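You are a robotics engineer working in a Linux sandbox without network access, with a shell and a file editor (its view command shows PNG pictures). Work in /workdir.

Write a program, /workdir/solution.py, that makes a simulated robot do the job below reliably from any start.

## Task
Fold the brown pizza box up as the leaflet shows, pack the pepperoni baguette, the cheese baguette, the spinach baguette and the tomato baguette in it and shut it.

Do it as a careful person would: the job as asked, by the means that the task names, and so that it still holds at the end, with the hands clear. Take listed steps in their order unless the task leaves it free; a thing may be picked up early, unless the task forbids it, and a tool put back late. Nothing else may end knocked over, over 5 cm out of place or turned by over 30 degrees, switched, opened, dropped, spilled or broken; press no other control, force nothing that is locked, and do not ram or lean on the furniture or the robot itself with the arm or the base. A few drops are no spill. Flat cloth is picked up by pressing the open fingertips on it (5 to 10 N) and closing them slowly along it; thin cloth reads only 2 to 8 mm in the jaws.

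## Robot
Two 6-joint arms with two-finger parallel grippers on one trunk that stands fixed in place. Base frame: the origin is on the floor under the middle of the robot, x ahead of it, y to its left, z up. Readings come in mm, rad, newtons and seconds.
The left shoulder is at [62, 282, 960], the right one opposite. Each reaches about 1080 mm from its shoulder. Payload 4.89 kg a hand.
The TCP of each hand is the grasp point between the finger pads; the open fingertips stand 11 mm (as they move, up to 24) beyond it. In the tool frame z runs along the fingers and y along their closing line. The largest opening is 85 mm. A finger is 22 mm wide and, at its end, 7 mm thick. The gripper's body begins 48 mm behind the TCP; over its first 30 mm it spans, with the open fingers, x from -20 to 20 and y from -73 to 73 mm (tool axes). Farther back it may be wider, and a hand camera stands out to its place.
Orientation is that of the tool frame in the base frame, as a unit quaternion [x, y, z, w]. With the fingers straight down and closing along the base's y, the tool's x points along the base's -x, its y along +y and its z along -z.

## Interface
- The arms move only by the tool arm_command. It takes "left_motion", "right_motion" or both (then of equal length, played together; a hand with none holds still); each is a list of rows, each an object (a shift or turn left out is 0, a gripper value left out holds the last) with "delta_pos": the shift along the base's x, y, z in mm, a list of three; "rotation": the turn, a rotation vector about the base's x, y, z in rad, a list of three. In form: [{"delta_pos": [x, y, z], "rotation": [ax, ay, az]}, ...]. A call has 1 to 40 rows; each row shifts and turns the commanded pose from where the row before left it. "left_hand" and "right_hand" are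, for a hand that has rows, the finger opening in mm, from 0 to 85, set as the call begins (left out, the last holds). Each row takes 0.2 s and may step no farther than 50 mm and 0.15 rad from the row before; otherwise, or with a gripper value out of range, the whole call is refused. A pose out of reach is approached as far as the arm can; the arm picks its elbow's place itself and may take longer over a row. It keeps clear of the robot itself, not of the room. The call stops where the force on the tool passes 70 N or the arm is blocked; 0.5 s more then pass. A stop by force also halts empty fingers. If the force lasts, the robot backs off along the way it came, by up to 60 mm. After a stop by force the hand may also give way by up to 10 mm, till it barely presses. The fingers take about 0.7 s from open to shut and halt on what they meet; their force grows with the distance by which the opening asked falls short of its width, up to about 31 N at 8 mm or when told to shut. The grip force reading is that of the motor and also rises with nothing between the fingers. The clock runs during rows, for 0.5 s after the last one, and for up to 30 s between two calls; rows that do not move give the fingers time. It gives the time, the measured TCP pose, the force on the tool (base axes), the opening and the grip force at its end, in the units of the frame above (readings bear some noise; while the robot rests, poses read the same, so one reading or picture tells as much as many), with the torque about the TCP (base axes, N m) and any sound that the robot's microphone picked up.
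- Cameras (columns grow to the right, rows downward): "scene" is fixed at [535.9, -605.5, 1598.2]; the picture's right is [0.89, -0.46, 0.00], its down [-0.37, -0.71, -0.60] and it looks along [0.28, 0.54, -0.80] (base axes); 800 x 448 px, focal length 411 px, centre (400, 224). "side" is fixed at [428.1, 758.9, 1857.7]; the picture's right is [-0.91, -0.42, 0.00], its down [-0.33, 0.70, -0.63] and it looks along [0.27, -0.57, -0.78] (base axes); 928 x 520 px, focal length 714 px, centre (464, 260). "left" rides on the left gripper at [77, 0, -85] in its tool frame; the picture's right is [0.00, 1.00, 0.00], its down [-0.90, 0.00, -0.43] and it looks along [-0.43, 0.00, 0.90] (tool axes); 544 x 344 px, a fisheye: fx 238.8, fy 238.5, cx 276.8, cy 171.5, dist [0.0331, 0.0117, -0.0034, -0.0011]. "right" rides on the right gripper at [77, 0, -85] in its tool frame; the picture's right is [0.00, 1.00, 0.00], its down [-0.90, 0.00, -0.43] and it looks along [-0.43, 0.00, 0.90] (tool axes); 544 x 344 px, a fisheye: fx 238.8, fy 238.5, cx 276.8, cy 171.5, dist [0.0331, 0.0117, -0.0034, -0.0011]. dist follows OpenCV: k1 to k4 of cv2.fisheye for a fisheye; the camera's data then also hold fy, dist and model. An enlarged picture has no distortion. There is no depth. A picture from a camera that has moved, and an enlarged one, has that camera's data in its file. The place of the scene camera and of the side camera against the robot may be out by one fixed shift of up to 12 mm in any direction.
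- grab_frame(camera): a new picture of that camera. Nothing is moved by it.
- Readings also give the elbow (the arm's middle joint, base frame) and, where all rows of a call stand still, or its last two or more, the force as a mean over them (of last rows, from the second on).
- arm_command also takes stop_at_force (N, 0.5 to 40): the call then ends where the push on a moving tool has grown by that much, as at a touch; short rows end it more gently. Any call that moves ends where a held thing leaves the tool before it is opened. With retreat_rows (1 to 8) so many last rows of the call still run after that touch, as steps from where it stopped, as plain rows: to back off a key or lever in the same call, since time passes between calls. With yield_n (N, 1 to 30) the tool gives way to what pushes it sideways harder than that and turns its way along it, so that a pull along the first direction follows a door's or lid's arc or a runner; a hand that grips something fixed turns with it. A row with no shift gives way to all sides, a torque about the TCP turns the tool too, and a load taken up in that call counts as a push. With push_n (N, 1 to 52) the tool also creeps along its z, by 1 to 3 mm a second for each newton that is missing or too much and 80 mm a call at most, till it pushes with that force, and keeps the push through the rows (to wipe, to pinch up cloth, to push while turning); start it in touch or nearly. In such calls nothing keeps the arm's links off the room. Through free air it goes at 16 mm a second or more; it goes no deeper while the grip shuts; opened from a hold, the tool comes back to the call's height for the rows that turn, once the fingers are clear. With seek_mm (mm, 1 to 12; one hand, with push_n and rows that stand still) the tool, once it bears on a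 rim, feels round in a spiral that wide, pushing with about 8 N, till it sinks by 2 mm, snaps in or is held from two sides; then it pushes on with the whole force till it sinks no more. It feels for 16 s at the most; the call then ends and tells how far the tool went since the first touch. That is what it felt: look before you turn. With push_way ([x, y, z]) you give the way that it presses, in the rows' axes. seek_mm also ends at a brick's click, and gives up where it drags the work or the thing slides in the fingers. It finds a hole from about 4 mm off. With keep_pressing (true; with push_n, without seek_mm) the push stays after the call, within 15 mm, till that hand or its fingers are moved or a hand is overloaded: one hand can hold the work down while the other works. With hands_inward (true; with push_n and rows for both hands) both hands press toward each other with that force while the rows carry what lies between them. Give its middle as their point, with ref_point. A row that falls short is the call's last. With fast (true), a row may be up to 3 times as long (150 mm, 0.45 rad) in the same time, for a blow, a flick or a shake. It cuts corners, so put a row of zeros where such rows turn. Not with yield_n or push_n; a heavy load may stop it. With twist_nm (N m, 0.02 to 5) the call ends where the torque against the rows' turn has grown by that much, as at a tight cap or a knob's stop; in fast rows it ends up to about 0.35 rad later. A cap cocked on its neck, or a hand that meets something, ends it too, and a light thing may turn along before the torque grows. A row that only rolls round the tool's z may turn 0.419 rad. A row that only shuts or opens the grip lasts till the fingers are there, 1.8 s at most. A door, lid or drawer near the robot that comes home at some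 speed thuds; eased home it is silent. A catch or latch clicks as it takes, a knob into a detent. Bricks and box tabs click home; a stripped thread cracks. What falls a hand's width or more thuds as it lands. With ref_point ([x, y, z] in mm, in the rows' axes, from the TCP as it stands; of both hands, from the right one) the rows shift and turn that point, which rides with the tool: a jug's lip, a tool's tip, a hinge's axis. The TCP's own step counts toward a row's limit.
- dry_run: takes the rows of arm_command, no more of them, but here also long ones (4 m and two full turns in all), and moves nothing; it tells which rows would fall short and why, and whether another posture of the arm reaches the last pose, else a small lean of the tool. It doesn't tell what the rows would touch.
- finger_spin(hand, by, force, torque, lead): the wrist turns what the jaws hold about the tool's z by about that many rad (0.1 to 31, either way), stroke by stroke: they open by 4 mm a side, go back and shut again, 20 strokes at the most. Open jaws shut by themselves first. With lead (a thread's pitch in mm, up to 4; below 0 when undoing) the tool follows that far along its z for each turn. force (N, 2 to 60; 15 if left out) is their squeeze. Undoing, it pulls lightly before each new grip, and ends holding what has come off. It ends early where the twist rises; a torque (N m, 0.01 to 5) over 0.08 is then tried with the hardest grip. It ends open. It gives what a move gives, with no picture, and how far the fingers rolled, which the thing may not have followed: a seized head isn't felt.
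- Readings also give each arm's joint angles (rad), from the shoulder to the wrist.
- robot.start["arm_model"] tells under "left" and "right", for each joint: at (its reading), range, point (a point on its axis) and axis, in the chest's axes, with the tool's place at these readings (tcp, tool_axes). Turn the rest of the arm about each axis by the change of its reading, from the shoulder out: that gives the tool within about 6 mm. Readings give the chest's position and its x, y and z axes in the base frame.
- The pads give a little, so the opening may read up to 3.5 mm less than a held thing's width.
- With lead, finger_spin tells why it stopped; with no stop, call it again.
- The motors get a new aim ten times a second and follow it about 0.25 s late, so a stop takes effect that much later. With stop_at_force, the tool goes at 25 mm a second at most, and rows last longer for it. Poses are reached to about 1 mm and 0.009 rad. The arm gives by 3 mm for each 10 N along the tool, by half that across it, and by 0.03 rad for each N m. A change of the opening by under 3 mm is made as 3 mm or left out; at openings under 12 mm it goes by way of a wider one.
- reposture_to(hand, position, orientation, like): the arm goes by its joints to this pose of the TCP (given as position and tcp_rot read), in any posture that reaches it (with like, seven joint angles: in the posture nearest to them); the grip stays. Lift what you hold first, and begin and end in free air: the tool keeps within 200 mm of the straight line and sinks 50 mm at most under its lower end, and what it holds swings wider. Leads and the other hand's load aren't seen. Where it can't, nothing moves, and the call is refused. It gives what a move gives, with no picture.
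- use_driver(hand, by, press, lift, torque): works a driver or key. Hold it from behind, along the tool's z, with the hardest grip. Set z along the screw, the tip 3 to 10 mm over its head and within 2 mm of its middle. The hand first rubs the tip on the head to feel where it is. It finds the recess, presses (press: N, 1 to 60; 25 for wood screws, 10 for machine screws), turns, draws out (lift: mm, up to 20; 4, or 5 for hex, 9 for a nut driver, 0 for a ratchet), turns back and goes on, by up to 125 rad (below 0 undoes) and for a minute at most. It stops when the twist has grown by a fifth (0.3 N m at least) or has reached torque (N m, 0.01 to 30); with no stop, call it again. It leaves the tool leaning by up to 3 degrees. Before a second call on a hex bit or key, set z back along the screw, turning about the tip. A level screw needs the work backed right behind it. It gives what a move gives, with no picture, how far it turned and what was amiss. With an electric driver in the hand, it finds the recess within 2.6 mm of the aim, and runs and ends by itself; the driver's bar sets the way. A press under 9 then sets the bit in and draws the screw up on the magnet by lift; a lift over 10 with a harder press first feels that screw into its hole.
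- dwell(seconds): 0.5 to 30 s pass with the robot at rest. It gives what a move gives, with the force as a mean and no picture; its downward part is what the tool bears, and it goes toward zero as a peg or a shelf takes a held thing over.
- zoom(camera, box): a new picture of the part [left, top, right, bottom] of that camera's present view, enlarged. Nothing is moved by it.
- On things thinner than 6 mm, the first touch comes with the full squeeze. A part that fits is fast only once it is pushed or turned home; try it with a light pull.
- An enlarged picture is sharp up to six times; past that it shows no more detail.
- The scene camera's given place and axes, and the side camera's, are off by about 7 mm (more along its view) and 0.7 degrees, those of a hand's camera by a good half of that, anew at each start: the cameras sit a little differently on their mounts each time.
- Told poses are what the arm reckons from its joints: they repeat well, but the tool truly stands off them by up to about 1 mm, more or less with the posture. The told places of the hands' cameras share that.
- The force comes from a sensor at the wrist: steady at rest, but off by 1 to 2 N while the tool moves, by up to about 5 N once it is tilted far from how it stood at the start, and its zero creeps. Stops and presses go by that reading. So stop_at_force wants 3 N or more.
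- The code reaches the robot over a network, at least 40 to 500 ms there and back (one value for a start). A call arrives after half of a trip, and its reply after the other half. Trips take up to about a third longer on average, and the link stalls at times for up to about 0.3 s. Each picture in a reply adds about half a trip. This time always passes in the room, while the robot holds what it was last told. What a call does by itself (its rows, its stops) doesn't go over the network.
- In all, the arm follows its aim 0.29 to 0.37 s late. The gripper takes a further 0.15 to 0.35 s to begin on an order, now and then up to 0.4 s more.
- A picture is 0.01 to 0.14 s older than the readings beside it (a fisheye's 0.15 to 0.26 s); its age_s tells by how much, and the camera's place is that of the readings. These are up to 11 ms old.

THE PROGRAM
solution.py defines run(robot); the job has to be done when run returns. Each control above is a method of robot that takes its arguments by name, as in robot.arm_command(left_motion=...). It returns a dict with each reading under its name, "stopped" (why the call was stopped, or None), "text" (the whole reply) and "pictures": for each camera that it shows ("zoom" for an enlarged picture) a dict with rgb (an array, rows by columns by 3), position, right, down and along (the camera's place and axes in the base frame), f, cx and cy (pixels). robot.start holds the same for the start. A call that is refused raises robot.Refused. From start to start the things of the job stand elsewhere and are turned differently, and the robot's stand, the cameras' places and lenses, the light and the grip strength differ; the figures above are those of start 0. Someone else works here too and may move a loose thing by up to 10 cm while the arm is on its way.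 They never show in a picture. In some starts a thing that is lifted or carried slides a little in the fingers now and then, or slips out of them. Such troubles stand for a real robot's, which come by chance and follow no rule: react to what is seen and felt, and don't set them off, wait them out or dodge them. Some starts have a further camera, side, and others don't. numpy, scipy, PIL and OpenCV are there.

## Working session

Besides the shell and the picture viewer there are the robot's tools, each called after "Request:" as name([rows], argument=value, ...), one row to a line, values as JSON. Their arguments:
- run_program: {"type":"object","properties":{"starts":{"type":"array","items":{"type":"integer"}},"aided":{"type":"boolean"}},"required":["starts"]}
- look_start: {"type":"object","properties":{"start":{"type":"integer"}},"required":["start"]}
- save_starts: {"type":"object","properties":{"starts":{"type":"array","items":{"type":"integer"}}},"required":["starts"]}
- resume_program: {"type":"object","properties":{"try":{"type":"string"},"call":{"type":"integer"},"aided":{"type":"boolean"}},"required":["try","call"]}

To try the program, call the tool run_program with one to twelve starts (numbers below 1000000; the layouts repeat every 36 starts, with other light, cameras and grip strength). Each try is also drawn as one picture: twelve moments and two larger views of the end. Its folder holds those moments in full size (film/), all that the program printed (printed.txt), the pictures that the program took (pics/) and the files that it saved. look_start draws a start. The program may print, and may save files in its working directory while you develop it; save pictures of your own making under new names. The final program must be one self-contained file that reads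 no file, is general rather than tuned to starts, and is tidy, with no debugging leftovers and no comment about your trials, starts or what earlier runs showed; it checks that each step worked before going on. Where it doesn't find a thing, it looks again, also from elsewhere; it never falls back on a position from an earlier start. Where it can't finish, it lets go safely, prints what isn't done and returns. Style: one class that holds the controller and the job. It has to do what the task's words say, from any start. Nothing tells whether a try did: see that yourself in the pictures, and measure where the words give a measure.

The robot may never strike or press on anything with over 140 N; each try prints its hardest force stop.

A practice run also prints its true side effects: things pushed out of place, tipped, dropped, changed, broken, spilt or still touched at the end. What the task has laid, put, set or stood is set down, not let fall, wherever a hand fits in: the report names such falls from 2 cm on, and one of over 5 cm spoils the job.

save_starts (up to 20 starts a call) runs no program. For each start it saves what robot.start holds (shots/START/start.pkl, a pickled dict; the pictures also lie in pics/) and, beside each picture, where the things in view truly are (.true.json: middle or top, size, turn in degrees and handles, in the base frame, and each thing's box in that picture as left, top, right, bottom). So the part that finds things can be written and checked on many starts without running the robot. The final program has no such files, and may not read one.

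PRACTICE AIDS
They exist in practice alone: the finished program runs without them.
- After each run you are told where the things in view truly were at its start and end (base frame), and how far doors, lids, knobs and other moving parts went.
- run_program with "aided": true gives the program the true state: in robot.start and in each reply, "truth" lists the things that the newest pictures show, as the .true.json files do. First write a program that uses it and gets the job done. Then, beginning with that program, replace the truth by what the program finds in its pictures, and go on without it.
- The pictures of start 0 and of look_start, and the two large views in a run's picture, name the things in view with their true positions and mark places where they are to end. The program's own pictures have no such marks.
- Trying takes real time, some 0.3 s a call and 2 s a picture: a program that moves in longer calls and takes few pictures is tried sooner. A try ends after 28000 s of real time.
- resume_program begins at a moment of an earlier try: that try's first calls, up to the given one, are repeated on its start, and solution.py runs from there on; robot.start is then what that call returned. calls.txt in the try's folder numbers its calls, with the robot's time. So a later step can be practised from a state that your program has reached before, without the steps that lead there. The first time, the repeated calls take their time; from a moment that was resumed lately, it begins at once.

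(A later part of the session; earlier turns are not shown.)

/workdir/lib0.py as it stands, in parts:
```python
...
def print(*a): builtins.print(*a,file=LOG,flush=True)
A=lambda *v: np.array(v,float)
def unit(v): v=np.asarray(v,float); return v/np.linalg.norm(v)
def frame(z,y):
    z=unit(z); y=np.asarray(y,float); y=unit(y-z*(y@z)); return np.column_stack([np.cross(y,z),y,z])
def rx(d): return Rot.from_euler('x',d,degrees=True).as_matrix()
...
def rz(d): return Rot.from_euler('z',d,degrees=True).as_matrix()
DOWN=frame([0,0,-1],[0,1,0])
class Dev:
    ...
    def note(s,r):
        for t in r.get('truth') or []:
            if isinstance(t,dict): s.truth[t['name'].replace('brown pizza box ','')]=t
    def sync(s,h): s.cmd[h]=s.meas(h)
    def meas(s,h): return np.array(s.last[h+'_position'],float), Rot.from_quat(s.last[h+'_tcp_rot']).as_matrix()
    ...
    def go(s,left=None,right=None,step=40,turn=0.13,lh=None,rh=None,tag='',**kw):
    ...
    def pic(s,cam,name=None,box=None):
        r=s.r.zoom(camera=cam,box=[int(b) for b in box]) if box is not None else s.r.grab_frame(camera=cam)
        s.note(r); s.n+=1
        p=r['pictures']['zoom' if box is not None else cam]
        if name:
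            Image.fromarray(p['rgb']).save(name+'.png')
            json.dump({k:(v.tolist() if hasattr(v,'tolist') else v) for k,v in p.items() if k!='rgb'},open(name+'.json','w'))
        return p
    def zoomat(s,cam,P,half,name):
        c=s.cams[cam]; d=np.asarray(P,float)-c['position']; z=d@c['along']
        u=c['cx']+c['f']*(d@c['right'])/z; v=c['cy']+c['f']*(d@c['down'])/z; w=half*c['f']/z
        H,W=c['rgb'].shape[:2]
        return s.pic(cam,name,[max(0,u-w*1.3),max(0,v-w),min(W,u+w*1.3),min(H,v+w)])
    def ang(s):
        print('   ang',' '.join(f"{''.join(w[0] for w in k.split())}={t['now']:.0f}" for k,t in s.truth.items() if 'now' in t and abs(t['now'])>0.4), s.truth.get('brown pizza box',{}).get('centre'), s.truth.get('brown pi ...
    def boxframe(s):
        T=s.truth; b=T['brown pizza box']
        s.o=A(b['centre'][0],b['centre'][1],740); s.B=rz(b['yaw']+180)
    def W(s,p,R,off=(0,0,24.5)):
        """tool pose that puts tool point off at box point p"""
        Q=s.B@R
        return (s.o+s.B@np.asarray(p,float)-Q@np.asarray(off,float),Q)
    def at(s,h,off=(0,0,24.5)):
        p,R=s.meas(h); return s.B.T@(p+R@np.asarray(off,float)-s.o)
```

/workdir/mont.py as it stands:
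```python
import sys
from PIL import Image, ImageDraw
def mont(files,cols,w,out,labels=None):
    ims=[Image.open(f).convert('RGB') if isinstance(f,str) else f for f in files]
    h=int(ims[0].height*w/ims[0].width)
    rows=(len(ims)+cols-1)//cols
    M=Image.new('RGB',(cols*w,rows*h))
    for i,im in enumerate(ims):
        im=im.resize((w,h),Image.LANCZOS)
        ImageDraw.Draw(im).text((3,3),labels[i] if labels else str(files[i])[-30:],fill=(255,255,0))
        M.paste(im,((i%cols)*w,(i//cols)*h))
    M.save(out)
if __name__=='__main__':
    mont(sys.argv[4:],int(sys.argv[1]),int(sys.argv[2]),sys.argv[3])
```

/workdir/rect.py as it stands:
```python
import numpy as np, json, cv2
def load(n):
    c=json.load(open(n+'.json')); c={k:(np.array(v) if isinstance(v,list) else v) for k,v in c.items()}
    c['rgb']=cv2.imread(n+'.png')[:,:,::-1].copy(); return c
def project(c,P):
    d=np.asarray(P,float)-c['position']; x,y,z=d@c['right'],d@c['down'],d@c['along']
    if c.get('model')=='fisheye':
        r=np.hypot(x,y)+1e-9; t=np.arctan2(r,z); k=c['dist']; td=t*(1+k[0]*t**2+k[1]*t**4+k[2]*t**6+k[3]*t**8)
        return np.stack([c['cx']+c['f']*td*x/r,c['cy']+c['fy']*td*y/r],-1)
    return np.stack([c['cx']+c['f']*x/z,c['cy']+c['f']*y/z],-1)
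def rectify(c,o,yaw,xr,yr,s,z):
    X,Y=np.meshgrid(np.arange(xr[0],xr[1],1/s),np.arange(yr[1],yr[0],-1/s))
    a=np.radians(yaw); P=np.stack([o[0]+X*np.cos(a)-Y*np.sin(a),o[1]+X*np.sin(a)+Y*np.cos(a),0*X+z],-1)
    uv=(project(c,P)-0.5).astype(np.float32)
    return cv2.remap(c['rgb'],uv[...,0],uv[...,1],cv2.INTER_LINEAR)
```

```bash
cd /workdir; R=$(ls -d runs/* | tail -1); cut -c1-100 $R/log.txt | tail -32;  python3 mont.py 2 800 v/a.png $R/g85.png $R/g48.png $R/g0.png $R/gs.png
```

```text
[17] arc t=41.1 r tip=[-133.8    0.6   39.2] e=[-0.1 -0.6  0.3] F=[-0.6 -0.6  0.8] o=0.0 
   ang rs=5 [813.0, -95.0, 741.0] -170.0
[18] over90 t=43.1 r tip=[-125.8   -0.1   40.2] e=[ 0.2 -0.1  0.3] F=[-0.4 -0.3 -0.3] o=0.0 
   ang rs=5 [813.0, -95.0, 741.0] -170.0
[19]  t=44.9 r tip=[-151.5   -0.6   31.4] e=[ 0.3 -0.6  0.8] F=[ 0.5 -0.3  0.8] o=0.0 
   ang rs=5 [813.0, -95.0, 741.0] -170.0
   ang rs=5 [814.0, -95.0, 741.0] -170.0
[20] over105 t=58.8 r tip=[-115.7    0.    39.5] e=[-0.1 -0.   0.9] F=[-0.4 -0.4 -0.1] o=0.0 
   ang rs=5 [814.0, -95.0, 741.0] -170.0
[21]  t=61.0 r tip=[-154.    -0.    28.7] e=[ 0.2 -0.   0.5] F=[-0.3  0.2  0.9] o=0.0 
   ang rs=5 [814.0, -95.0, 741.0] -170.0
   ang rs=5 [814.0, -95.0, 741.0] -170.0
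[22] over120 t=75.5 r tip=[-106.1   -0.7   35.3] e=[-0.  -0.8  0.7] F=[-0.2 -1.   0.1] o=0.0 
   ang rs=5 [814.0, -95.0, 741.0] -170.0
[23]  t=77.9 r tip=[-151.    -0.7   31.2] e=[ 0.8 -0.6  0.6] F=[ 0.2 -0.2  0.5] o=0.0 
   ang rs=5 [814.0, -95.0, 741.0] -170.0
   ang rs=5 [814.0, -95.0, 741.0] -170.0
[24] over135 t=93.0 r tip=[-97.4  -0.2  29.5] e=[ 0.3 -0.1  1.3] F=[-0.7 -0.5  0.8] o=0.0 
   ang rs=5 [814.0, -95.0, 741.0] -170.0
[25]  t=95.8 r tip=[-154.2   -0.1   28.9] e=[ 0.  -0.1  0.7] F=[ 0.4 -0.5  0.5] o=0.0 
   ang rs=5 [814.0, -95.0, 741.0] -170.0
   ang rs=5 [814.0, -95.0, 741.0] -170.0
[26] over150 t=111.5 r tip=[-91.7  -0.   21. ] e=[-0.3 -0.1  1.1] F=[-1.3 -0.2 -0.1] o=0.0 
   ang rs=5 [814.0, -95.0, 741.0] -170.0
[27]  t=114.5 r tip=[-151.5   -0.5   31.4] e=[ 0.3 -0.5  0.8] F=[-0.5 -0.3  0.8] o=0.0 
   ang rs=5 [814.0, -95.0, 741.0] -170.0
   ang rs=5 [814.0, -95.0, 741.0] -170.0
[28] over165 t=130.8 r tip=[-87.3   0.1  11.7] e=[0.  0.1 1.4] F=[-0.5 -0.9  1. ] o=0.0 
   ang rs=5 [814.0, -95.0, 741.0] -170.0
[29]  t=134.2 r tip=[-154.6    0.4   29.2] e=[-0.4  0.3  1. ] F=[ 0.  -0.4  0.7] o=0.0 
   ang rs=5 [814.0, -95.0, 741.0] -170.0
   ang rs=5 [814.0, -95.0, 741.0] -170.0
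```

View /workdir/v/a.png

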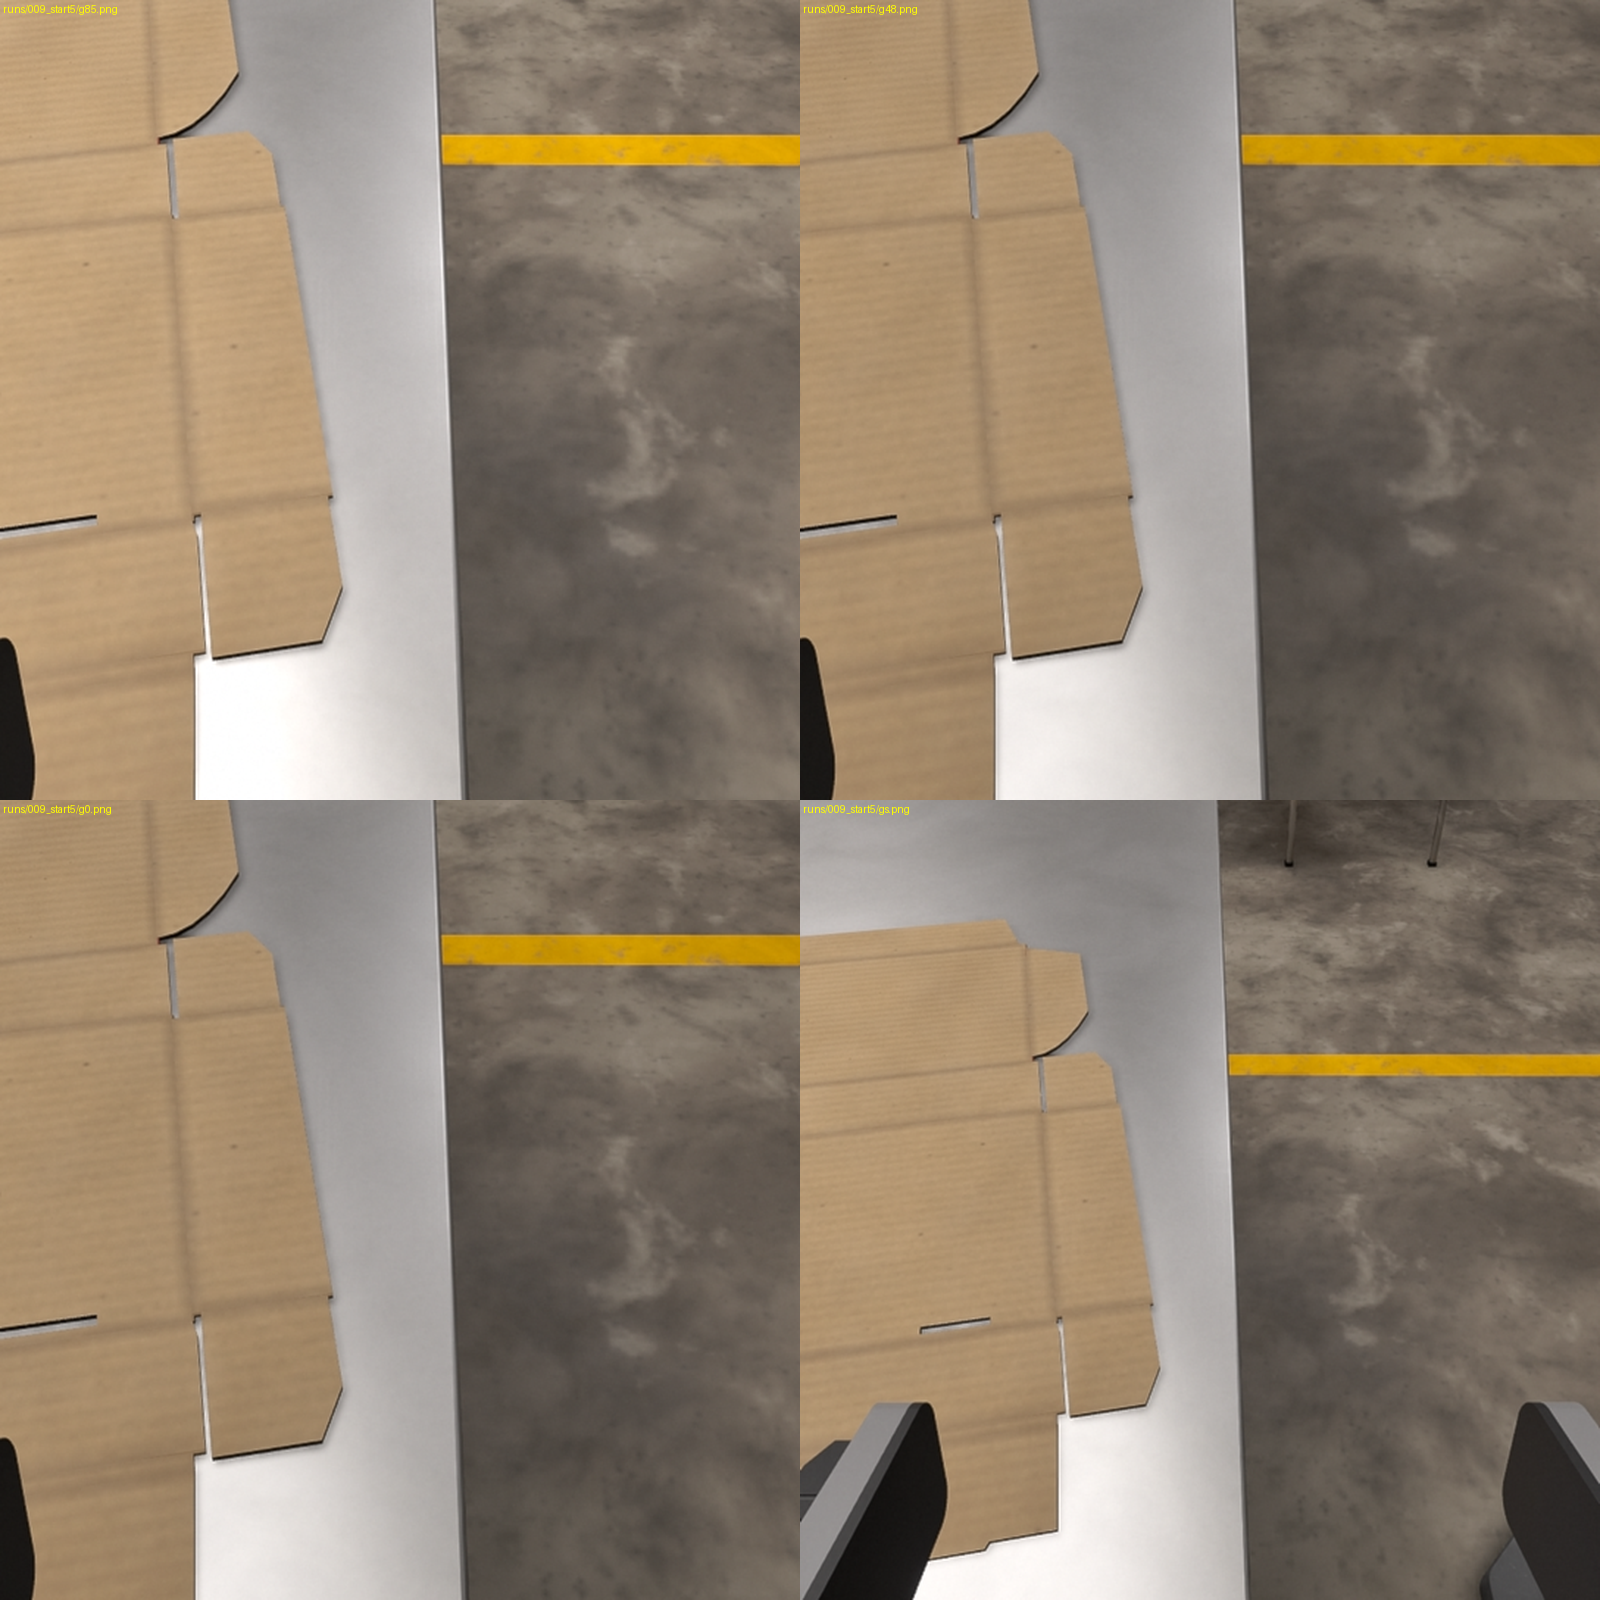

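```bash
cd /workdir; cat >> lib0.py <<'E'
def camR(along,right):
    a=unit(along); r=np.asarray(right,float); r=unit(r-a*(r@a)); dn=np.cross(a,r)
    C=np.column_stack([[0,1,0],[-0.902,0,-0.4318],[-0.4318,0,0.902]])
    return Rot.from_matrix(np.column_stack([r,dn,a])@C.T).as_matrix()
E
cat > e2.py <<'E'
def run(robot):
    d=Dev(robot); d.cams=robot.start['pictures']; d.boxframe(); W=d.W
    RLc=camR([0,-1,0],[-1,0,0])
    pl=A(600,180,1090)-RLc@A(77,0,-85)
    d.go(left=[(pl,RLc)],right=[(A(600,-120,1050),rz(90)@DOWN)])
    for o in (85,48,0):
        d.go(right=[(None,None)]*5,rh=o)
        d.pic('left',f'g{o}',[212,105,342,235])
        print(d.meas('right'))
    d.go(right=[(None,DOWN)])
    d.pic('left','gs',[212,105,342,235])
    RL=rx(-40)@rz(-90)@DOWN
    d.go(left=[W((20,0,150),RL),W((20,0,20),RL)],right=[W((-180,0,150),DOWN)],lh=0,rh=0)
    d.go(left=[W((20,0,-5),RL)],stop_at_force=5,step=5)
    d.go(left=[(None,None)]*5,push_n=40,push_way=[0,0,-1],keep_pressing=True)
    R=rz(90)@DOWN; F=(0,-7,24.5)
    d.go(right=[W((-180,0,60),R,F),W((-180,0,6),R,F)])
    d.go(right=[W((-180,0,-5),R,F)],stop_at_force=3,step=2)
    z0=d.at('right',F)[2]
    d.go(right=[W((-180,0,z0+0.3),R,F),W((-160,0,z0+0.3),R,F)],stop_at_force=4,step=1)
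    c=d.at('right',F); print(c)
    d.pic('right'); 
    def arc(a,pre,sl=0):
        return W(c+A(53-(53-pre)*np.cos(np.radians(a)),0,(53-pre*0.3)*np.sin(np.radians(a))-sl),R,F)
    d.go(right=[arc(0,6)]*3+[arc(a,6) for a in np.arange(3,34,3)]+[(None,None)]*2,tag='arc')
    d.ang()
    d.go(right=[arc(33,-3),arc(0,-3),arc(0,-3,-3)],tag='back')
    d.ang()
    d.go(right=[arc(a,np.interp(a,[10,20,50],[0,5,2]),np.interp(a,[55,80],[9,16])) for a in np.arange(12,81,4)]+[(None,None)]*3,tag='arc2')
    d.ang()
    for a in (90,105,120,135,150,165):
        P=lambda b,r=40: W((-119-r*np.cos(np.radians(b)),0,z0+1.5+r*np.sin(np.radians(b))),R,F)
        d.go(right=[P(b) for b in np.arange(80,a+1,5)]+[(None,None)]*3,step=5,tag=f'over{a}')
        d.ang()
        d.go(right=[P(b) for b in np.arange(a,40,-10)],step=10)
        d.ang()
        d.note(robot.dwell(seconds=10))
        d.ang()
E
cat lib0.py e2.py > solution.py
```

```text
(no output)
```

Request:
run_program(starts=[5], aided=true)

```text
start 5: the program ran to its end; ended at 150 s after 37 calls; force stops 0; side effects: snack box is still touched; picture: runs/010_start5/film.png
truly, at the start (base frame, mm): brown pizza box middle [811.0, -95.0, 741.0], turned -170.0 degrees; pepperoni baguette middle [969.0, 177.0, 757.0], turned 63.0 degrees; brown pizza box inside top [811.0, -96.0, 743.0], turned -170.0 degrees; cheese baguette middle [898.0, 215.0, 757.0], turned 58.0 degrees; spinach baguette middle [828.0, 253.0, 757.0], turned 62.0 degrees; tomato baguette middle [758.0, 292.0, 757.0], turned 60.0 degrees; brown pizza box right side middle [668.0, -120.0, 741.0], turned to 0.0 degrees (shut 90.0, open 0.0); brown pizza box right back ear middle [687.0, -231.0, 741.0], turned to 0.0 degrees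 (shut 90.0, open 0.0); brown pizza box right front ear middle [648.0, -9.0, 741.0], turned to -0.0 degrees (shut 90.0, open 0.0); baguette board middle [863.0, 234.0, 744.0], turned 61.0 degrees; brown pizza box right lid wing middle [716.0, -339.0, 741.0], turned to 0.0 degrees (shut 90.0, open 0.0); brown pizza box back wall middle [830.0, -206.0, 741.0], turned to -0.0 degrees (shut 90.0, open 0.0); brown pizza box inner wall middle [782.0, 75.0, 741.0], turned to -0.0 degrees (shut 90.0, open 0.0); brown pizza box front wall middle [792.0, 17.0, 741.0], turned to -0.0 degrees (shut 90.0, open 0.0); brown pizza box lid middle [849.0, -313.0, 741.0], turned to 0.0 degrees (shut 90.0, open 0.0); brown pizza box wall top middle [787.0, 46.0, 741.0], turned to -0.0 degrees (shut 90.0, open 0.0)
truly, at the end (base frame, mm): brown pizza box middle [817.0, -94.0, 741.0], turned -170.0 degrees; pepperoni baguette middle [969.0, 177.0, 757.0], turned 63.0 degrees; brown pizza box inside top [817.0, -96.0, 743.0], turned -170.0 degrees; cheese baguette middle [898.0, 215.0, 757.0], turned 58.0 degrees; spinach baguette middle [828.0, 253.0, 757.0], turned 62.0 degrees; tomato baguette middle [758.0, 292.0, 757.0], turned 60.0 degrees; brown pizza box right side middle [696.0, -116.0, 768.0], turned to 82.5 degrees (shut 90.0, open 0.0); brown pizza box front wall middle [797.0, 17.0, 742.0], turned to 0.0 degrees (shut 90.0, open 0.0); brown pizza box right front ear middle [671.0, -6.0, 767.0], turned to -12.2 degrees (shut 90.0, open 0.0); brown pizza box right back ear middle [709.0, -227.0, 767.0], turned to -12.1 degrees (shut 90.0, open 0.0); brown pizza box left side middle [960.0, -69.0, 742.0], turned to 0.0 degrees (shut 90.0, open 0.0); brown pizza box wall top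 middle [792.0, 47.0, 742.0], turned to -0.0 degrees (shut 90.0, open 0.0); brown pizza box back wall middle [836.0, -206.0, 741.0], turned to 0.0 degrees (shut 90.0, open 0.0); brown pizza box inner wall middle [787.0, 75.0, 742.0], turned to -0.0 degrees (shut 90.0, open 0.0); brown pizza box left front ear middle [941.0, 42.0, 742.0], turned to 0.1 degrees (shut 90.0, open 0.0); brown pizza box left back ear middle [979.0, -180.0, 742.0], turned to 0.1 degrees (shut 90.0, open 0.0)
truly, parts that move: brown pizza box right side turns from 90 (shut) to 0 (open) degrees: 0 at the start, 0 to 147.7 on the way, 82.5 at the end; brown pizza box right back ear turns from 90 (shut) to 0 (open) degrees: 0 at the start, -29.8 to 0 on the way, -12.1 at the end; brown pizza box right front ear turns from 90 (shut) to 0 (open) degrees: -0 at the start, -29.8 to -0 on the way, -12.2 at the end; brown pizza box right lid wing turns from 90 (shut) to 0 (open) degrees: 0 at the start, 0 to 0 on the way, 0 at the end; brown pizza box back wall turns from 90 (shut) to 0 (open) degrees: -0 at the start, -0 to -0 on the way, 0 at the end; brown pizza box inner wall turns from 90 (shut) to 0 (open) degrees: -0 at the start, -0 to -0 on the way, -0 at the end; brown pizza box front wall turns from 90 (shut) to 0 (open) degrees: -0 at the start, -0 to 0.1 on the way, 0 at the end; brown pizza box lid turns from 90 (shut) to 0 (open) degrees: 0 at the start, 0 to 0 on the way, 0 at the end
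```

```bash
cd /workdir; R=$(ls -d runs/* | tail -1); cut -c1-100 $R/log.txt | tail -37 | sed 's/e=\[[^]]*\]//; s/\[81.*//' | grep -v '\]  t=';  python3 mont.py 4 400 v/a.png $R/g85.png $R/g48.png $R/g0.png $R/gs.png
```

```text
[-170.5    0.7   -1.6]
[17] arc t=39.9 r tip=[-166.9    0.3   25.9]  F=[-7.9 -2.6  0. ] o=0.0 
   ang rs=30 
[18] back t=41.2 r tip=[-180.3    0.5    1.6]  F=[-0.2 -0.4  1. ] o=0.0 
   ang rs=8 
[19] arc2 t=46.2 r tip=[-133.2    1.1   45.3]  F=[-10.6  -3.8  24.2] o=0.0 
   ang rs=75 
[20] over90 t=48.4 r tip=[-125.2    0.9   46.7]  F=[-4.8 -0.3 13.5] o=0.0 
   ang rs=84 
   ang rs=52 
   ang rs=52 
[22] over105 t=64.1 r tip=[-114.2    0.5   46.8]  F=[-2.9 -1.3 14. ] o=0.0 
   ang rs=97 
   ang rs=48 
   ang rs=46 
[24] over120 t=80.8 r tip=[-102.7    0.7   44.4]  F=[ 1.2 -0.5 17.3] o=0.0 
   ang rs=109 
   ang rs=56 
   ang rs=56 
[26] over135 t=98.3 r tip=[-97.7   0.3  29.8]  F=[-1.2 -1.1  3. ] o=0.0 
   ang rs=128 
   ang rs=67 
   ang rs=67 
[28] over150 t=116.8 r tip=[-90.9   0.2  23.9]  F=[-3.9 -1.2  8.5] o=0.0 
   ang rs=140 rbe=-10 rfe=-10 
   ang rs=76 rbe=-1 rfe=-1 
   ang rs=76 rbe=-1 rfe=-1 
[30] over165 t=136.1 r tip=[-87.4   0.6  18.9]  F=[-6.4 -1.5 16.5] o=0.0 
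   ang rs=148 rbe=-30 rfe=-30 
   ang rs=82 rbe=-12 rfe=-12 
   ang rs=82 rbe=-12 rfe=-12 
```

View /workdir/v/a.png

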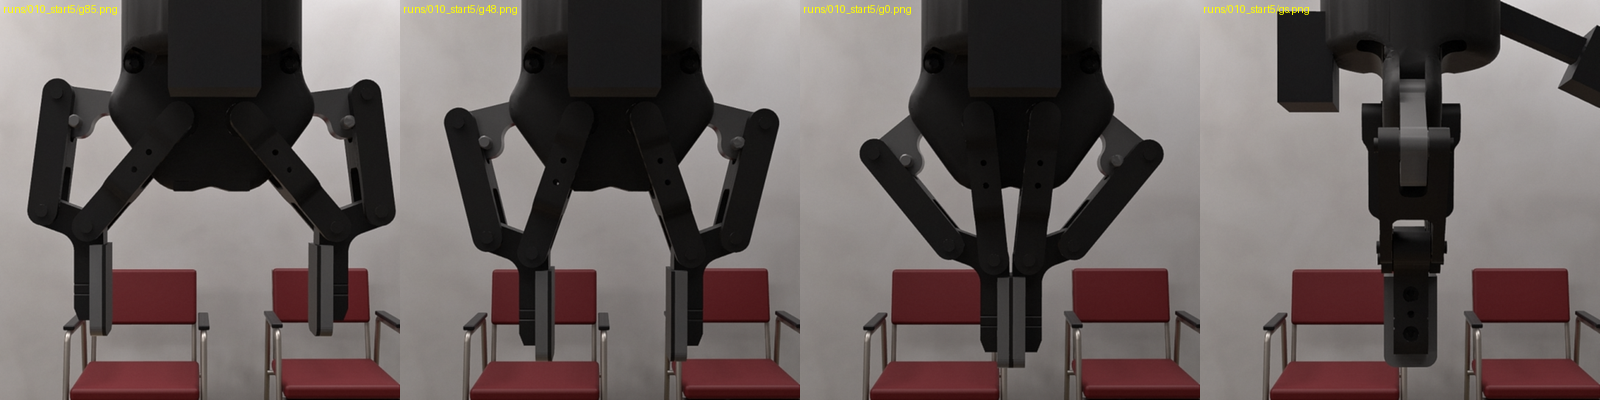

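```bash
cd /workdir
cat > maps.py <<'E'
from rect import *
import glob,sys
tiles=[]
for s in map(int,sys.argv[1:]):
    acc=None
    for cam in ['side','scene']:
        c=load(f'shots/{s}/pics/000_{cam}'); im=rectify(c,(0,0),-90,(-650,750),(300,1300),0.27,740)
        if acc is None: acc=im
        else:
            m=im.sum(2)>0; acc[m]=im[m]
    acc=np.ascontiguousarray(acc[:,:,::-1])
    U=lambda x,y:(int((-y+650)*.27),int((1300-x)*.27))
    for by in (420,-420): cv2.circle(acc,U(60,by),int(926*.27),(0,255,0),1)
    for x in range(400,1300,100): cv2.circle(acc,U(x,0),1,(0,0,255),2)
    cv2.putText(acc,str(s),(3,15),0,0.5,(0,255,255),2)
    tiles.append(acc)
cv2.imwrite('v/a.png',np.vstack([np.hstack(tiles[i:i+4]) for i in range(0,len(tiles),4)]))
E
python3 maps.py 0 2 4 7 9 12 15 16 18 22 27 31 32 34 5 20
```

```text
(no output)
```

View /workdir/v/a.png

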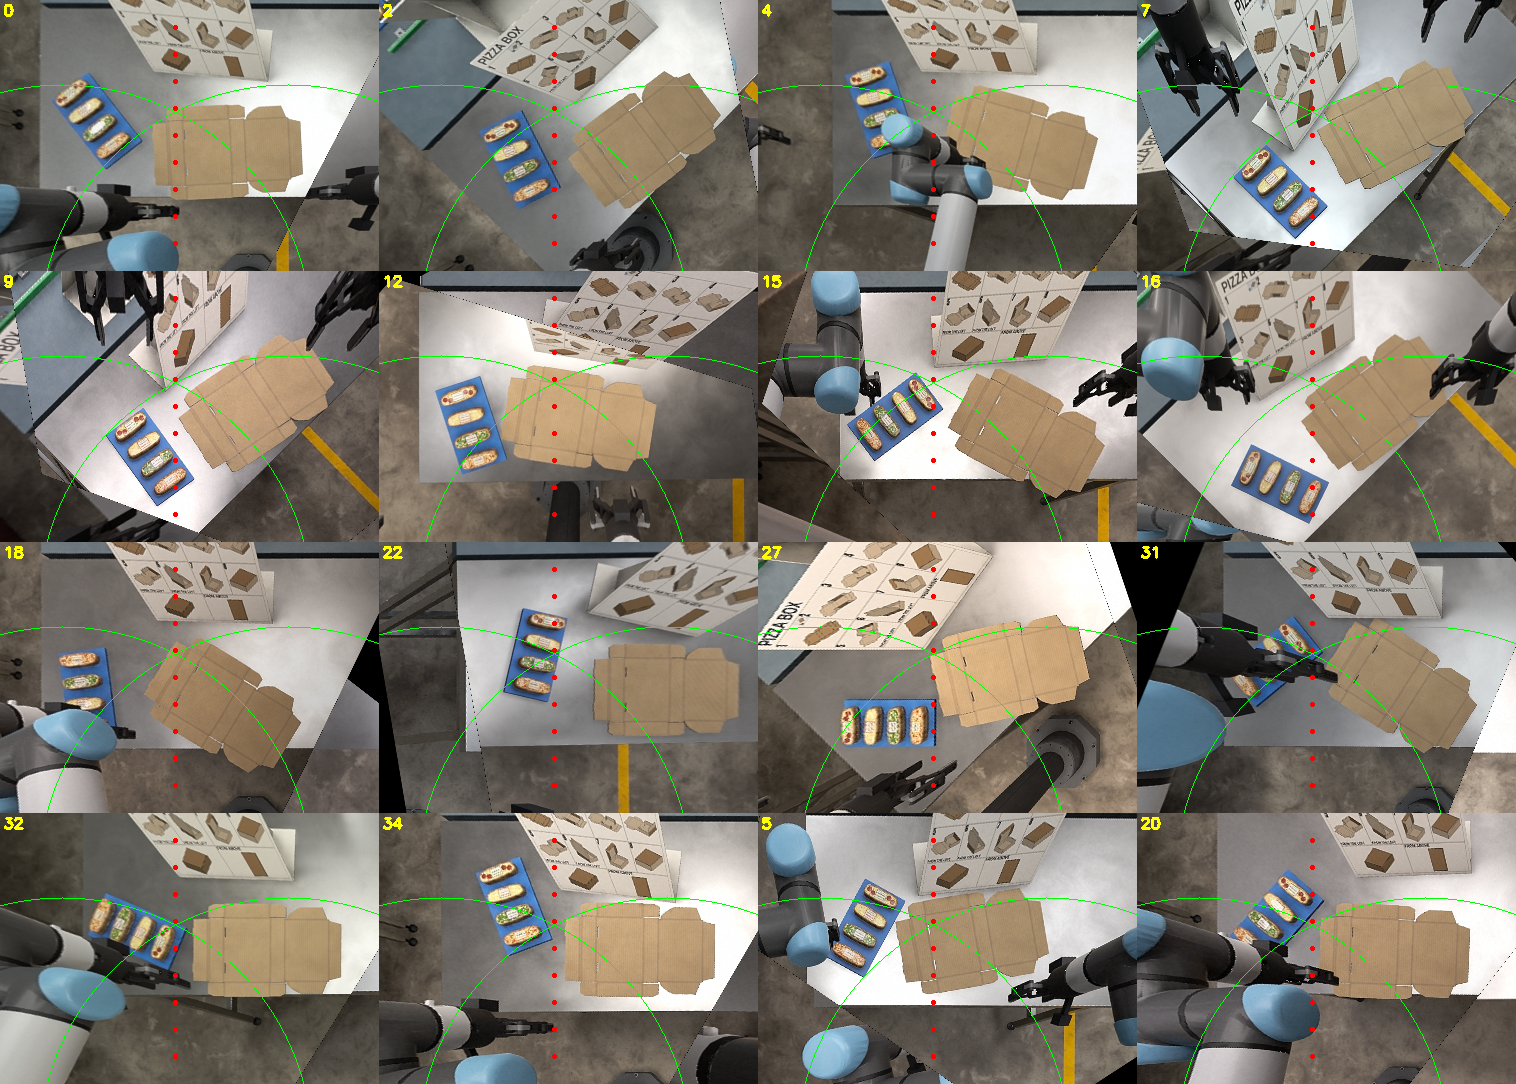

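```bash
cd /workdir; cat >> lib0.py <<'E'
UP=A(0,0,1)
def reach_tip(o): return np.interp(o,[0,20,48,70,85],[24.5,24,21,16,11])
class Exp(Dev):
    def setup(s):
        s.cams={k:v for k,v in s.r.start.get('pictures',{}).items()}
        s.look()
    def look(s,cam='scene',name=None):
        p=s.pic(cam,name); s.cams[cam]=p; s.boxframe(); s.refine(); s.ang()
    def refine(s):
        T=s.truth; L={'right side':(-119,0),'left side':(119,0),'back wall':(0,-86.5),'front wall':(0,86.5)}
        P=[];Q=[]
        for k,v in L.items():
            if k in T: P.append(v); Q.append(T[k]['pivot'][:2])
        if 'lid' in T and 'back wall' in T and abs(T['back wall']['now'])<2: P.append((0,-139.7)); Q.append(T['lid']['pivot'][:2])
        P.append((0,0)); Q.append(T['brown pizza box']['centre'][:2])
        if len(P)<3: return
        P=np.array(P,float);Q=np.array(Q,float); p=P-P.mean(0); q=Q-Q.mean(0)
        a=np.arctan2((p[:,0]*q[:,1]-p[:,1]*q[:,0]).sum(),(p*q).sum()); s.B=rz(np.degrees(a)); s.o=A(*(Q.mean(0)-s.B[:2,:2]@P.mean(0)),740)
    def mv(s,h,way,opening=None,**kw):
        if opening is not None: kw[h[0]+'h']=opening
        r=s.go(**{h:way},**kw); return r
    def F(s,h): return s.B.T@np.array(s.last[h+'_force'])
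    def hold(s,h,xy,R,force=30,opening=50):
        F=(0,0,reach_tip(opening)); W=s.W
        s.mv(h,[W((*xy,110),R,F),W((*xy,20),R,F)],opening)
        s.mv(h,[W((*xy,-3),R,F)],stop_at_force=4,step=5)
        s.mv(h,[(None,None)]*5,push_n=force,push_way=[0,0,-1],keep_pressing=True,tag='hold')
    def rise(s,h,z=130):
        s.sync(h); p,R=s.cmd[h]; s.mv(h,[(A(p[0],p[1],740+z),None)])
    def lift(s,h,H,u,L,camside,over,name,pre=4,first=35,lap=12):
        H=A(*H,1.5); u=A(*u,0); W=s.W
        z=unit(-UP-0.06*u); y=np.cross(z,A(*camside,0)); R=frame(z,y); F=(0,42.5*np.sign(y@u),11)
        E=H+u*(L+8)
        s.mv(h,[W(E+UP*110,R,F),W(E+UP*6,R,F)],85)
        s.mv(h,[W(E-UP*5,R,F)],stop_at_force=3,step=2)
        z0=s.at(h,F)[2]+0.3; E[2]=z0
        s.mv(h,[W(E,R,F),W(E-u*18,R,F)],stop_at_force=3,step=1)
        c=s.at(h,F); print('edge',c); H0=c-u*L
        def P(a,pre=0,lap=0):
            t=np.radians(a)
            if a<=90: return W(H0+u*(L-pre)*np.cos(t)+UP*max(0,(L-0.3*pre)*np.sin(t)-lap),R,F)
            return W(H0+(L-lap)*(u*np.cos(t)+UP*np.sin(t)),R,F)
        s.mv(h,[P(0,pre)]*3+[P(a,pre) for a in np.arange(3,first+1,4)]+[(None,None)]*2,tag='stroke1'); s.ang()
        s.mv(h,[P(first,-3),P(0,-4)]); s.ang()
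        s.mv(h,[P(a,np.interp(a,[10,20,50],[0,pre,1]),min(lap,a*0.7)) for a in np.arange(10,91,5)]+[(None,None)]*2,tag='stroke2'); s.ang()
        if over>90:
            s.mv(h,[P(a,0,lap) for a in np.linspace(95,over,10)]+[(None,None)]*2,tag='over'); s.ang()
            s.mv(h,[P(a,0,lap) for a in np.linspace(over,91,5)]+[P(70,0,lap),P(60,-8,lap)])
            s.rise(h); s.ang()
    def ear(s,h,sx,sy,side,over,R):
        W=s.W; t=np.radians(side); zt=22; zc=40
        xh=sx*(119+zc/np.tan(t))
        def P(a,r=36,rho=12.5):
            a=np.radians(a); e=A(-sx*np.sin(a),sy*np.cos(a),0); n=A(sx*np.cos(a),sy*np.sin(a),0)
            return W(A(xh,sy*83.2,zt)+r*e+n*(rho+1.5),R)
        p0=P(-25)
        s.mv(h,[(p0[0]+UP*90,p0[1]),p0],0)
        s.mv(h,[P(a) for a in np.arange(-15,over+1,10)]+[(None,None)]*2,tag='ear'); s.ang()
        s.mv(h,[P(a) for a in np.arange(over,49,-15)]); s.rise(h); s.ang()
E
cat > e3.py <<'E'
def run(robot):
    d=Exp(robot); d.setup(); W=d.W
    RL=rx(-35)@rz(90)@DOWN
    d.hold('left',(0,50),RL)
    d.pic('left')
    d.lift('right',(-119,-20),(-1,0),53,(0,-1),140,'right side')
    d.lift('right',(119,-20),(1,0),53,(0,-1),140,'left side')
    d.look('scene','sides')
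    R=rz(90)@DOWN
    d.ear('right',-1,-1,78,135,R)
    d.ear('right',1,-1,78,135,R)
    d.rise('left',200)
    d.look('scene','ears1')
E
cat lib0.py e3.py > solution.py
cat > sh.sh <<'E'
R=$(ls -d runs/* | tail -1); echo $R; sed 's/e=\[[^]]*\]//; s/ o=[0-9.]*//; s/stopped in row/STOP/; s/(.* hand): the force on the tool.*//; s/  */ /g' $R/log.txt | cut -c1-${W:-120} | grep -v '^\[[0-9]*\] t=[^S]*$'
E
```

```text
(no output)
```

Request:
run_program(starts=[14], aided=true)

```text
start 14: the program ran to its end; ended at 83 s after 34 calls; force stops 0; side effects: none; picture: runs/011_start14/film.png
truly, at the start (base frame, mm): brown pizza box middle [713.0, -110.0, 741.0], turned 172.0 degrees; pepperoni baguette middle [664.0, 251.0, 757.0], turned -108.0 degrees; brown pizza box inside top [713.0, -112.0, 743.0], turned 172.0 degrees; cheese baguette middle [739.0, 224.0, 757.0], turned -113.0 degrees; spinach baguette middle [814.0, 196.0, 757.0], turned -109.0 degrees; tomato baguette middle [889.0, 168.0, 757.0], turned -111.0 degrees; brown pizza box right back ear middle [553.0, -201.0, 741.0], turned to 0.0 degrees (shut 90.0, open 0.0); brown pizza box right side middle [569.0, -89.0, 741.0], turned to 0.0 degrees (shut 90.0, open 0.0); brown pizza box right lid wing middle [547.0, -313.0, 741.0], turned to 0.0 degrees (shut 90.0, open 0.0); brown pizza box back wall middle [697.0, -223.0, 741.0], turned to -0.0 degrees (shut 90.0, open 0.0); brown pizza box right front ear middle [586.0, 22.0, 741.0], turned to -0.0 degrees (shut 90.0, open 0.0); brown pizza box lid middle [681.0, -329.0, 741.0], turned to 0.0 degrees (shut 90.0, open 0.0); baguette board middle [777.0, 210.0, 744.0], turned -110.0 degrees; brown pizza box front wall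 middle [730.0, 2.0, 741.0], turned to -0.0 degrees (shut 90.0, open 0.0); brown pizza box inner wall middle [738.0, 60.0, 741.0], turned to -0.0 degrees (shut 90.0, open 0.0); brown pizza box wall top middle [734.0, 31.0, 741.0], turned to -0.0 degrees (shut 90.0, open 0.0)
truly, at the end (base frame, mm): brown pizza box middle [713.0, -110.0, 742.0], turned 172.0 degrees; pepperoni baguette middle [664.0, 251.0, 757.0], turned -108.0 degrees; brown pizza box inside top [713.0, -112.0, 743.0], turned 172.0 degrees; cheese baguette middle [739.0, 224.0, 757.0], turned -113.0 degrees; spinach baguette middle [814.0, 196.0, 757.0], turned -109.0 degrees; tomato baguette middle [889.0, 168.0, 757.0], turned -111.0 degrees; brown pizza box left back ear middle [801.0, -217.0, 776.0], turned to 71.4 degrees (shut 90.0, open 0.0); brown pizza box front wall middle [730.0, 2.0, 742.0], turned to 0.0 degrees (shut 90.0, open 0.0); brown pizza box wall top middle [735.0, 31.0, 742.0], turned to -0.0 degrees (shut 90.0, open 0.0); brown pizza box inner wall middle [739.0, 60.0, 742.0], turned to -0.0 degrees (shut 90.0, open 0.0); brown pizza box left front ear middle [858.0, -18.0, 766.0], turned to -1.1 degrees (shut 90.0, open 0.0); brown pizza box left side middle [841.0, -129.0, 766.0], turned to 68.8 degrees (shut 90.0, open 0.0); brown pizza box back wall middle [697.0, -222.0, 742.0], turned to 0.0 degrees (shut 90.0, open 0.0); brown pizza box left lid wing middle [814.0, -353.0, 742.0], turned to 0.0 degrees (shut 90.0, open 0.0); brown pizza box right front ear middle [586.0, 22.0, 742.0], turned to 0.0 degrees (shut 90.0, open 0.0); brown pizza box right side middle [569.0, -89.0, 742.0], turned to 0.0 degrees (shut 90.0, open 0.0)
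truly, parts that move: brown pizza box right back ear turns from 90 (shut) to 0 (open) degrees: 0 at the start, 0 to 0 on the way, 0 at the end; brown pizza box right side turns from 90 (shut) to 0 (open) degrees: 0 at the start, 0 to 0 on the way, 0 at the end; brown pizza box right lid wing turns from 90 (shut) to 0 (open) degrees: 0 at the start, 0 to 0 on the way, 0 at the end; brown pizza box back wall turns from 90 (shut) to 0 (open) degrees: -0 at the start, -0 to -0 on the way, 0 at the end; brown pizza box right front ear turns from 90 (shut) to 0 (open) degrees: -0 at the start, -0 to -0 on the way, 0 at the end; brown pizza box lid turns from 90 (shut) to 0 (open) degrees: 0 at the start, 0 to 0 on the way, -0 at the end; brown pizza box front wall turns from 90 (shut) to 0 (open) degrees: -0 at the start, -0 to -0 on the way, 0 at the end; brown pizza box inner wall turns from 90 (shut) to 0 (open) degrees: -0 at the start, -0 to -0 on the way, -0 at the end
```

```bash
cd /workdir; bash sh.sh
```

```text
runs/011_start14
 ang [713.0, -110.0, 741.0] 172.0
[3] t=5.9 l tip=[ 0.2 47.7 6.5] F=[-1.6 1.2 0.8] STOP 4 
[4] hold t=7.7 l tip=[ 1.1 47.4 5.5] F=[-5.8 0.4 29.5] 
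[7] t=13.9 r tip=[-137. -21. -11.5] F=[0.9 0. 1.7] STOP 6 
[8] t=15.8 r tip=[-135.6 -19.5 -10.9] F=[ 0.7 -0.3 1.9] STOP 6 
edge [-178.9 -19.4 -0.1]
[9] stroke1 t=19.5 r tip=[-123.3 -19.3 18.7] F=[-0.2 0. -0.5] 
 ang [713.0, -110.0, 741.0] 172.0
 ang [713.0, -110.0, 741.0] 172.0
[11] stroke2 t=25.4 r tip=[-82.7 -19.6 30.2] F=[-0.8 0.6 -0.5] 
 ang [714.0, -110.0, 741.0] 172.0
[12] over t=28.7 r tip=[-51. -19.5 15.4] F=[-0.2 -0.1 0. ] 
 ang [714.0, -110.0, 741.0] 172.0
 ang [714.0, -110.0, 741.0] 172.0
[16] t=38.3 r tip=[137.6 -19.2 -11.2] F=[-0.2 0.3 1.2] STOP 6 
[17] t=41.9 r tip=[128.2 -20.6 -11.2] F=[ 2.3 -0.5 1. ] STOP 14 
edge [171.4 -20.8 -0.3]
[18] stroke1 t=45.6 r tip=[115. -20.4 18.8] F=[ 0.5 0.2 -0.5] 
 ang ls=10 [713.0, -110.0, 741.0] 172.0
 ang ls=10 [713.0, -110.0, 741.0] 172.0
[20] stroke2 t=51.5 r tip=[ 76.2 -21.2 30.9] F=[ 4.1 -0.2 1.3] 
 ang ls=90 [713.0, -110.0, 741.0] 172.0
[21] over t=54.8 r tip=[ 45.8 -21.1 18.4] F=[ 2.2 -2. 5.5] 
 ang lfe=-2 ls=136 lbe=-2 [713.0, -110.0, 741.0] 172.0
 ang lfe=-1 ls=72 lbe=-1 [713.0, -110.0, 741.0] 172.0
 ang lfe=-1 ls=72 lbe=-1 [713.0, -110.0, 741.0] 172.0
[26] ear t=66.5 r tip=[-92.2 -67.4 21.7] F=[ 0.1 -0.2 -0.2] 
 ang lfe=-1 ls=72 lbe=-1 [713.0, -110.0, 741.0] 172.0
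 ang lfe=-1 ls=71 lbe=-1 [713.0, -110.0, 741.0] 172.0
[30] ear t=77.4 r tip=[ 92.2 -67.9 21.9] F=[-0.7 -1. 0.2] 
 ang lfe=-1 ls=72 lbe=136 [713.0, -110.0, 741.0] 172.0
 ang lfe=-1 ls=69 lbe=71 [713.0, -110.0, 741.0] 172.0
[33] t=82.1 l tip=[ 0.4 47.7 69.8] F=[-1.8 0.9 0.4] STOP 3 (left hand): the held thing left the tool; 
 ang lfe=-1 ls=69 lbe=71 [713.0, -110.0, 742.0] 172.0
```

```bash
cd /workdir; python3 - <<'E'
s=open('lib0.py').read()
a=s.index("    def lift(s,h"); b=s.index("    def ear(s,h")
s=s[:a]+'''    def lift(s,h,H,u,L,camside,over,name,push=10,first=30,lap=12,opening=85,upto=90,a2=10):
        H=A(*H,1.5); u=A(*u,0); W=s.W
        z=unit(-UP-5/opening*u); y=np.cross(z,A(*camside,0)); R=frame(z,y); F=(0,opening/2*np.sign(y@u),reach_tip(opening))
        E=H+u*(L+6)
        s.mv(h,[W(E+UP*110,R,F),W(E+UP*6,R,F)],opening)
        s.mv(h,[W(E-UP*5,R,F)],stop_at_force=3,step=2)
        E[2]=s.at(h,F)[2]; E-=u*9
        for k in range(4):
            s.mv(h,[W(E,R,F)]+[(None,None)]*2,step=3); f=s.F(h)@u; print('  push',round(f,1),s.at(h,F),E)
            if f>push*0.85: break
            E-=u*min(3,(push-f)/2.2)
        c=s.at(h,F); pre=(c-E)@u; H0=E+u*pre-u*L; print('edge',c,pre)
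        def P(a,pre=0,lap=0):
            t=np.radians(a)
            if a<=90: return W(H0+u*(L-pre)*np.cos(t)+UP*max(0,(L-0.3*pre)*np.sin(t)-lap),R,F)
            return W(H0+(L-lap)*(u*np.cos(t)+UP*np.sin(t)),R,F)
        s.mv(h,[P(a,pre) for a in np.linspace(0,first,10)[1:]]+[(None,None)]*2,tag='stroke1'); s.ang()
        s.mv(h,[P(first,-3),P(0,-4)]); s.ang()
        s.mv(h,[P(a,np.interp(a,[10,20,50],[0,pre,1]),min(lap,a*0.013*L)) for a in np.linspace(a2,upto,17)]+[(None,None)]*2,tag='stroke2'); s.ang()
        if over>90:
            s.mv(h,[P(a,0,lap) for a in np.linspace(95,over,10)]+[(None,None)]*2,tag='over'); s.ang()
            s.mv(h,[P(a,0,lap) for a in np.linspace(over,91,5)]+[P(70,0,lap),P(60,-8,lap)])
            s.rise(h); s.ang()
        return R,F
'''+s[b:]
s=s.replace("s.mv(h,[(A(p[0],p[1],740+z),None)])","r=s.mv(h,[(A(p[0],p[1],740+z),None)])\n        if r['stopped']: s.mv(h,[(A(p[0],p[1],740+z),None)])")
s=s.replace("s.truth.get('brown pizza box',{}).get('centre'), s.truth.get('brown pizza box',{}).get('yaw'))","[int(v) for v in s.truth['brown pizza box']['centre']+[s.truth['brown pizza box']['yaw']]] if 'brown pizza box' in s.truth else '')")
open('lib0.py','w').write(s)
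E
cat > e3.py <<'E'
def run(robot):
    d=Exp(robot); d.setup(); W=d.W
    RL=rx(-35)@rz(90)@DOWN
    d.hold('left',(0,50),RL)
    d.pic('left')
    d.lift('right',(-119,-20),(-1,0),53,(0,-1),144,'right side')
    d.lift('right',(119,-20),(1,0),53,(0,-1),144,'left side')
    d.look('scene','sides')
    R=rz(90)@DOWN
    d.ear('right',-1,-1,78,140,R)
    d.ear('right',1,-1,78,140,R)
    d.rise('left',200); d.rise('right',200)
    d.mv('left',[W((0,200,200),rz(-90)@DOWN)])
    d.look('scene','ears1')
    RR=rx(35)@rz(-90)@DOWN
    d.hold('right',(0,-55),RR)
    d.pic('right')
    R=rx(-10)@rz(-90)@DOWN
    d.ear('left',-1,1,78,140,R)
    d.ear('left',1,1,78,140,R)
    d.zoomat('scene',d.o,170,'ears2')
    d.pic('right')
    R,F=d.lift('left',(0,86.5),(0,1),110,(-1,0),0,'front',push=6,first=22,lap=15,opening=50,a2=5)
    d.zoomat('scene',d.o,170,'front')
E
cat lib0.py e3.py > solution.py
```

```text
(no output)
```

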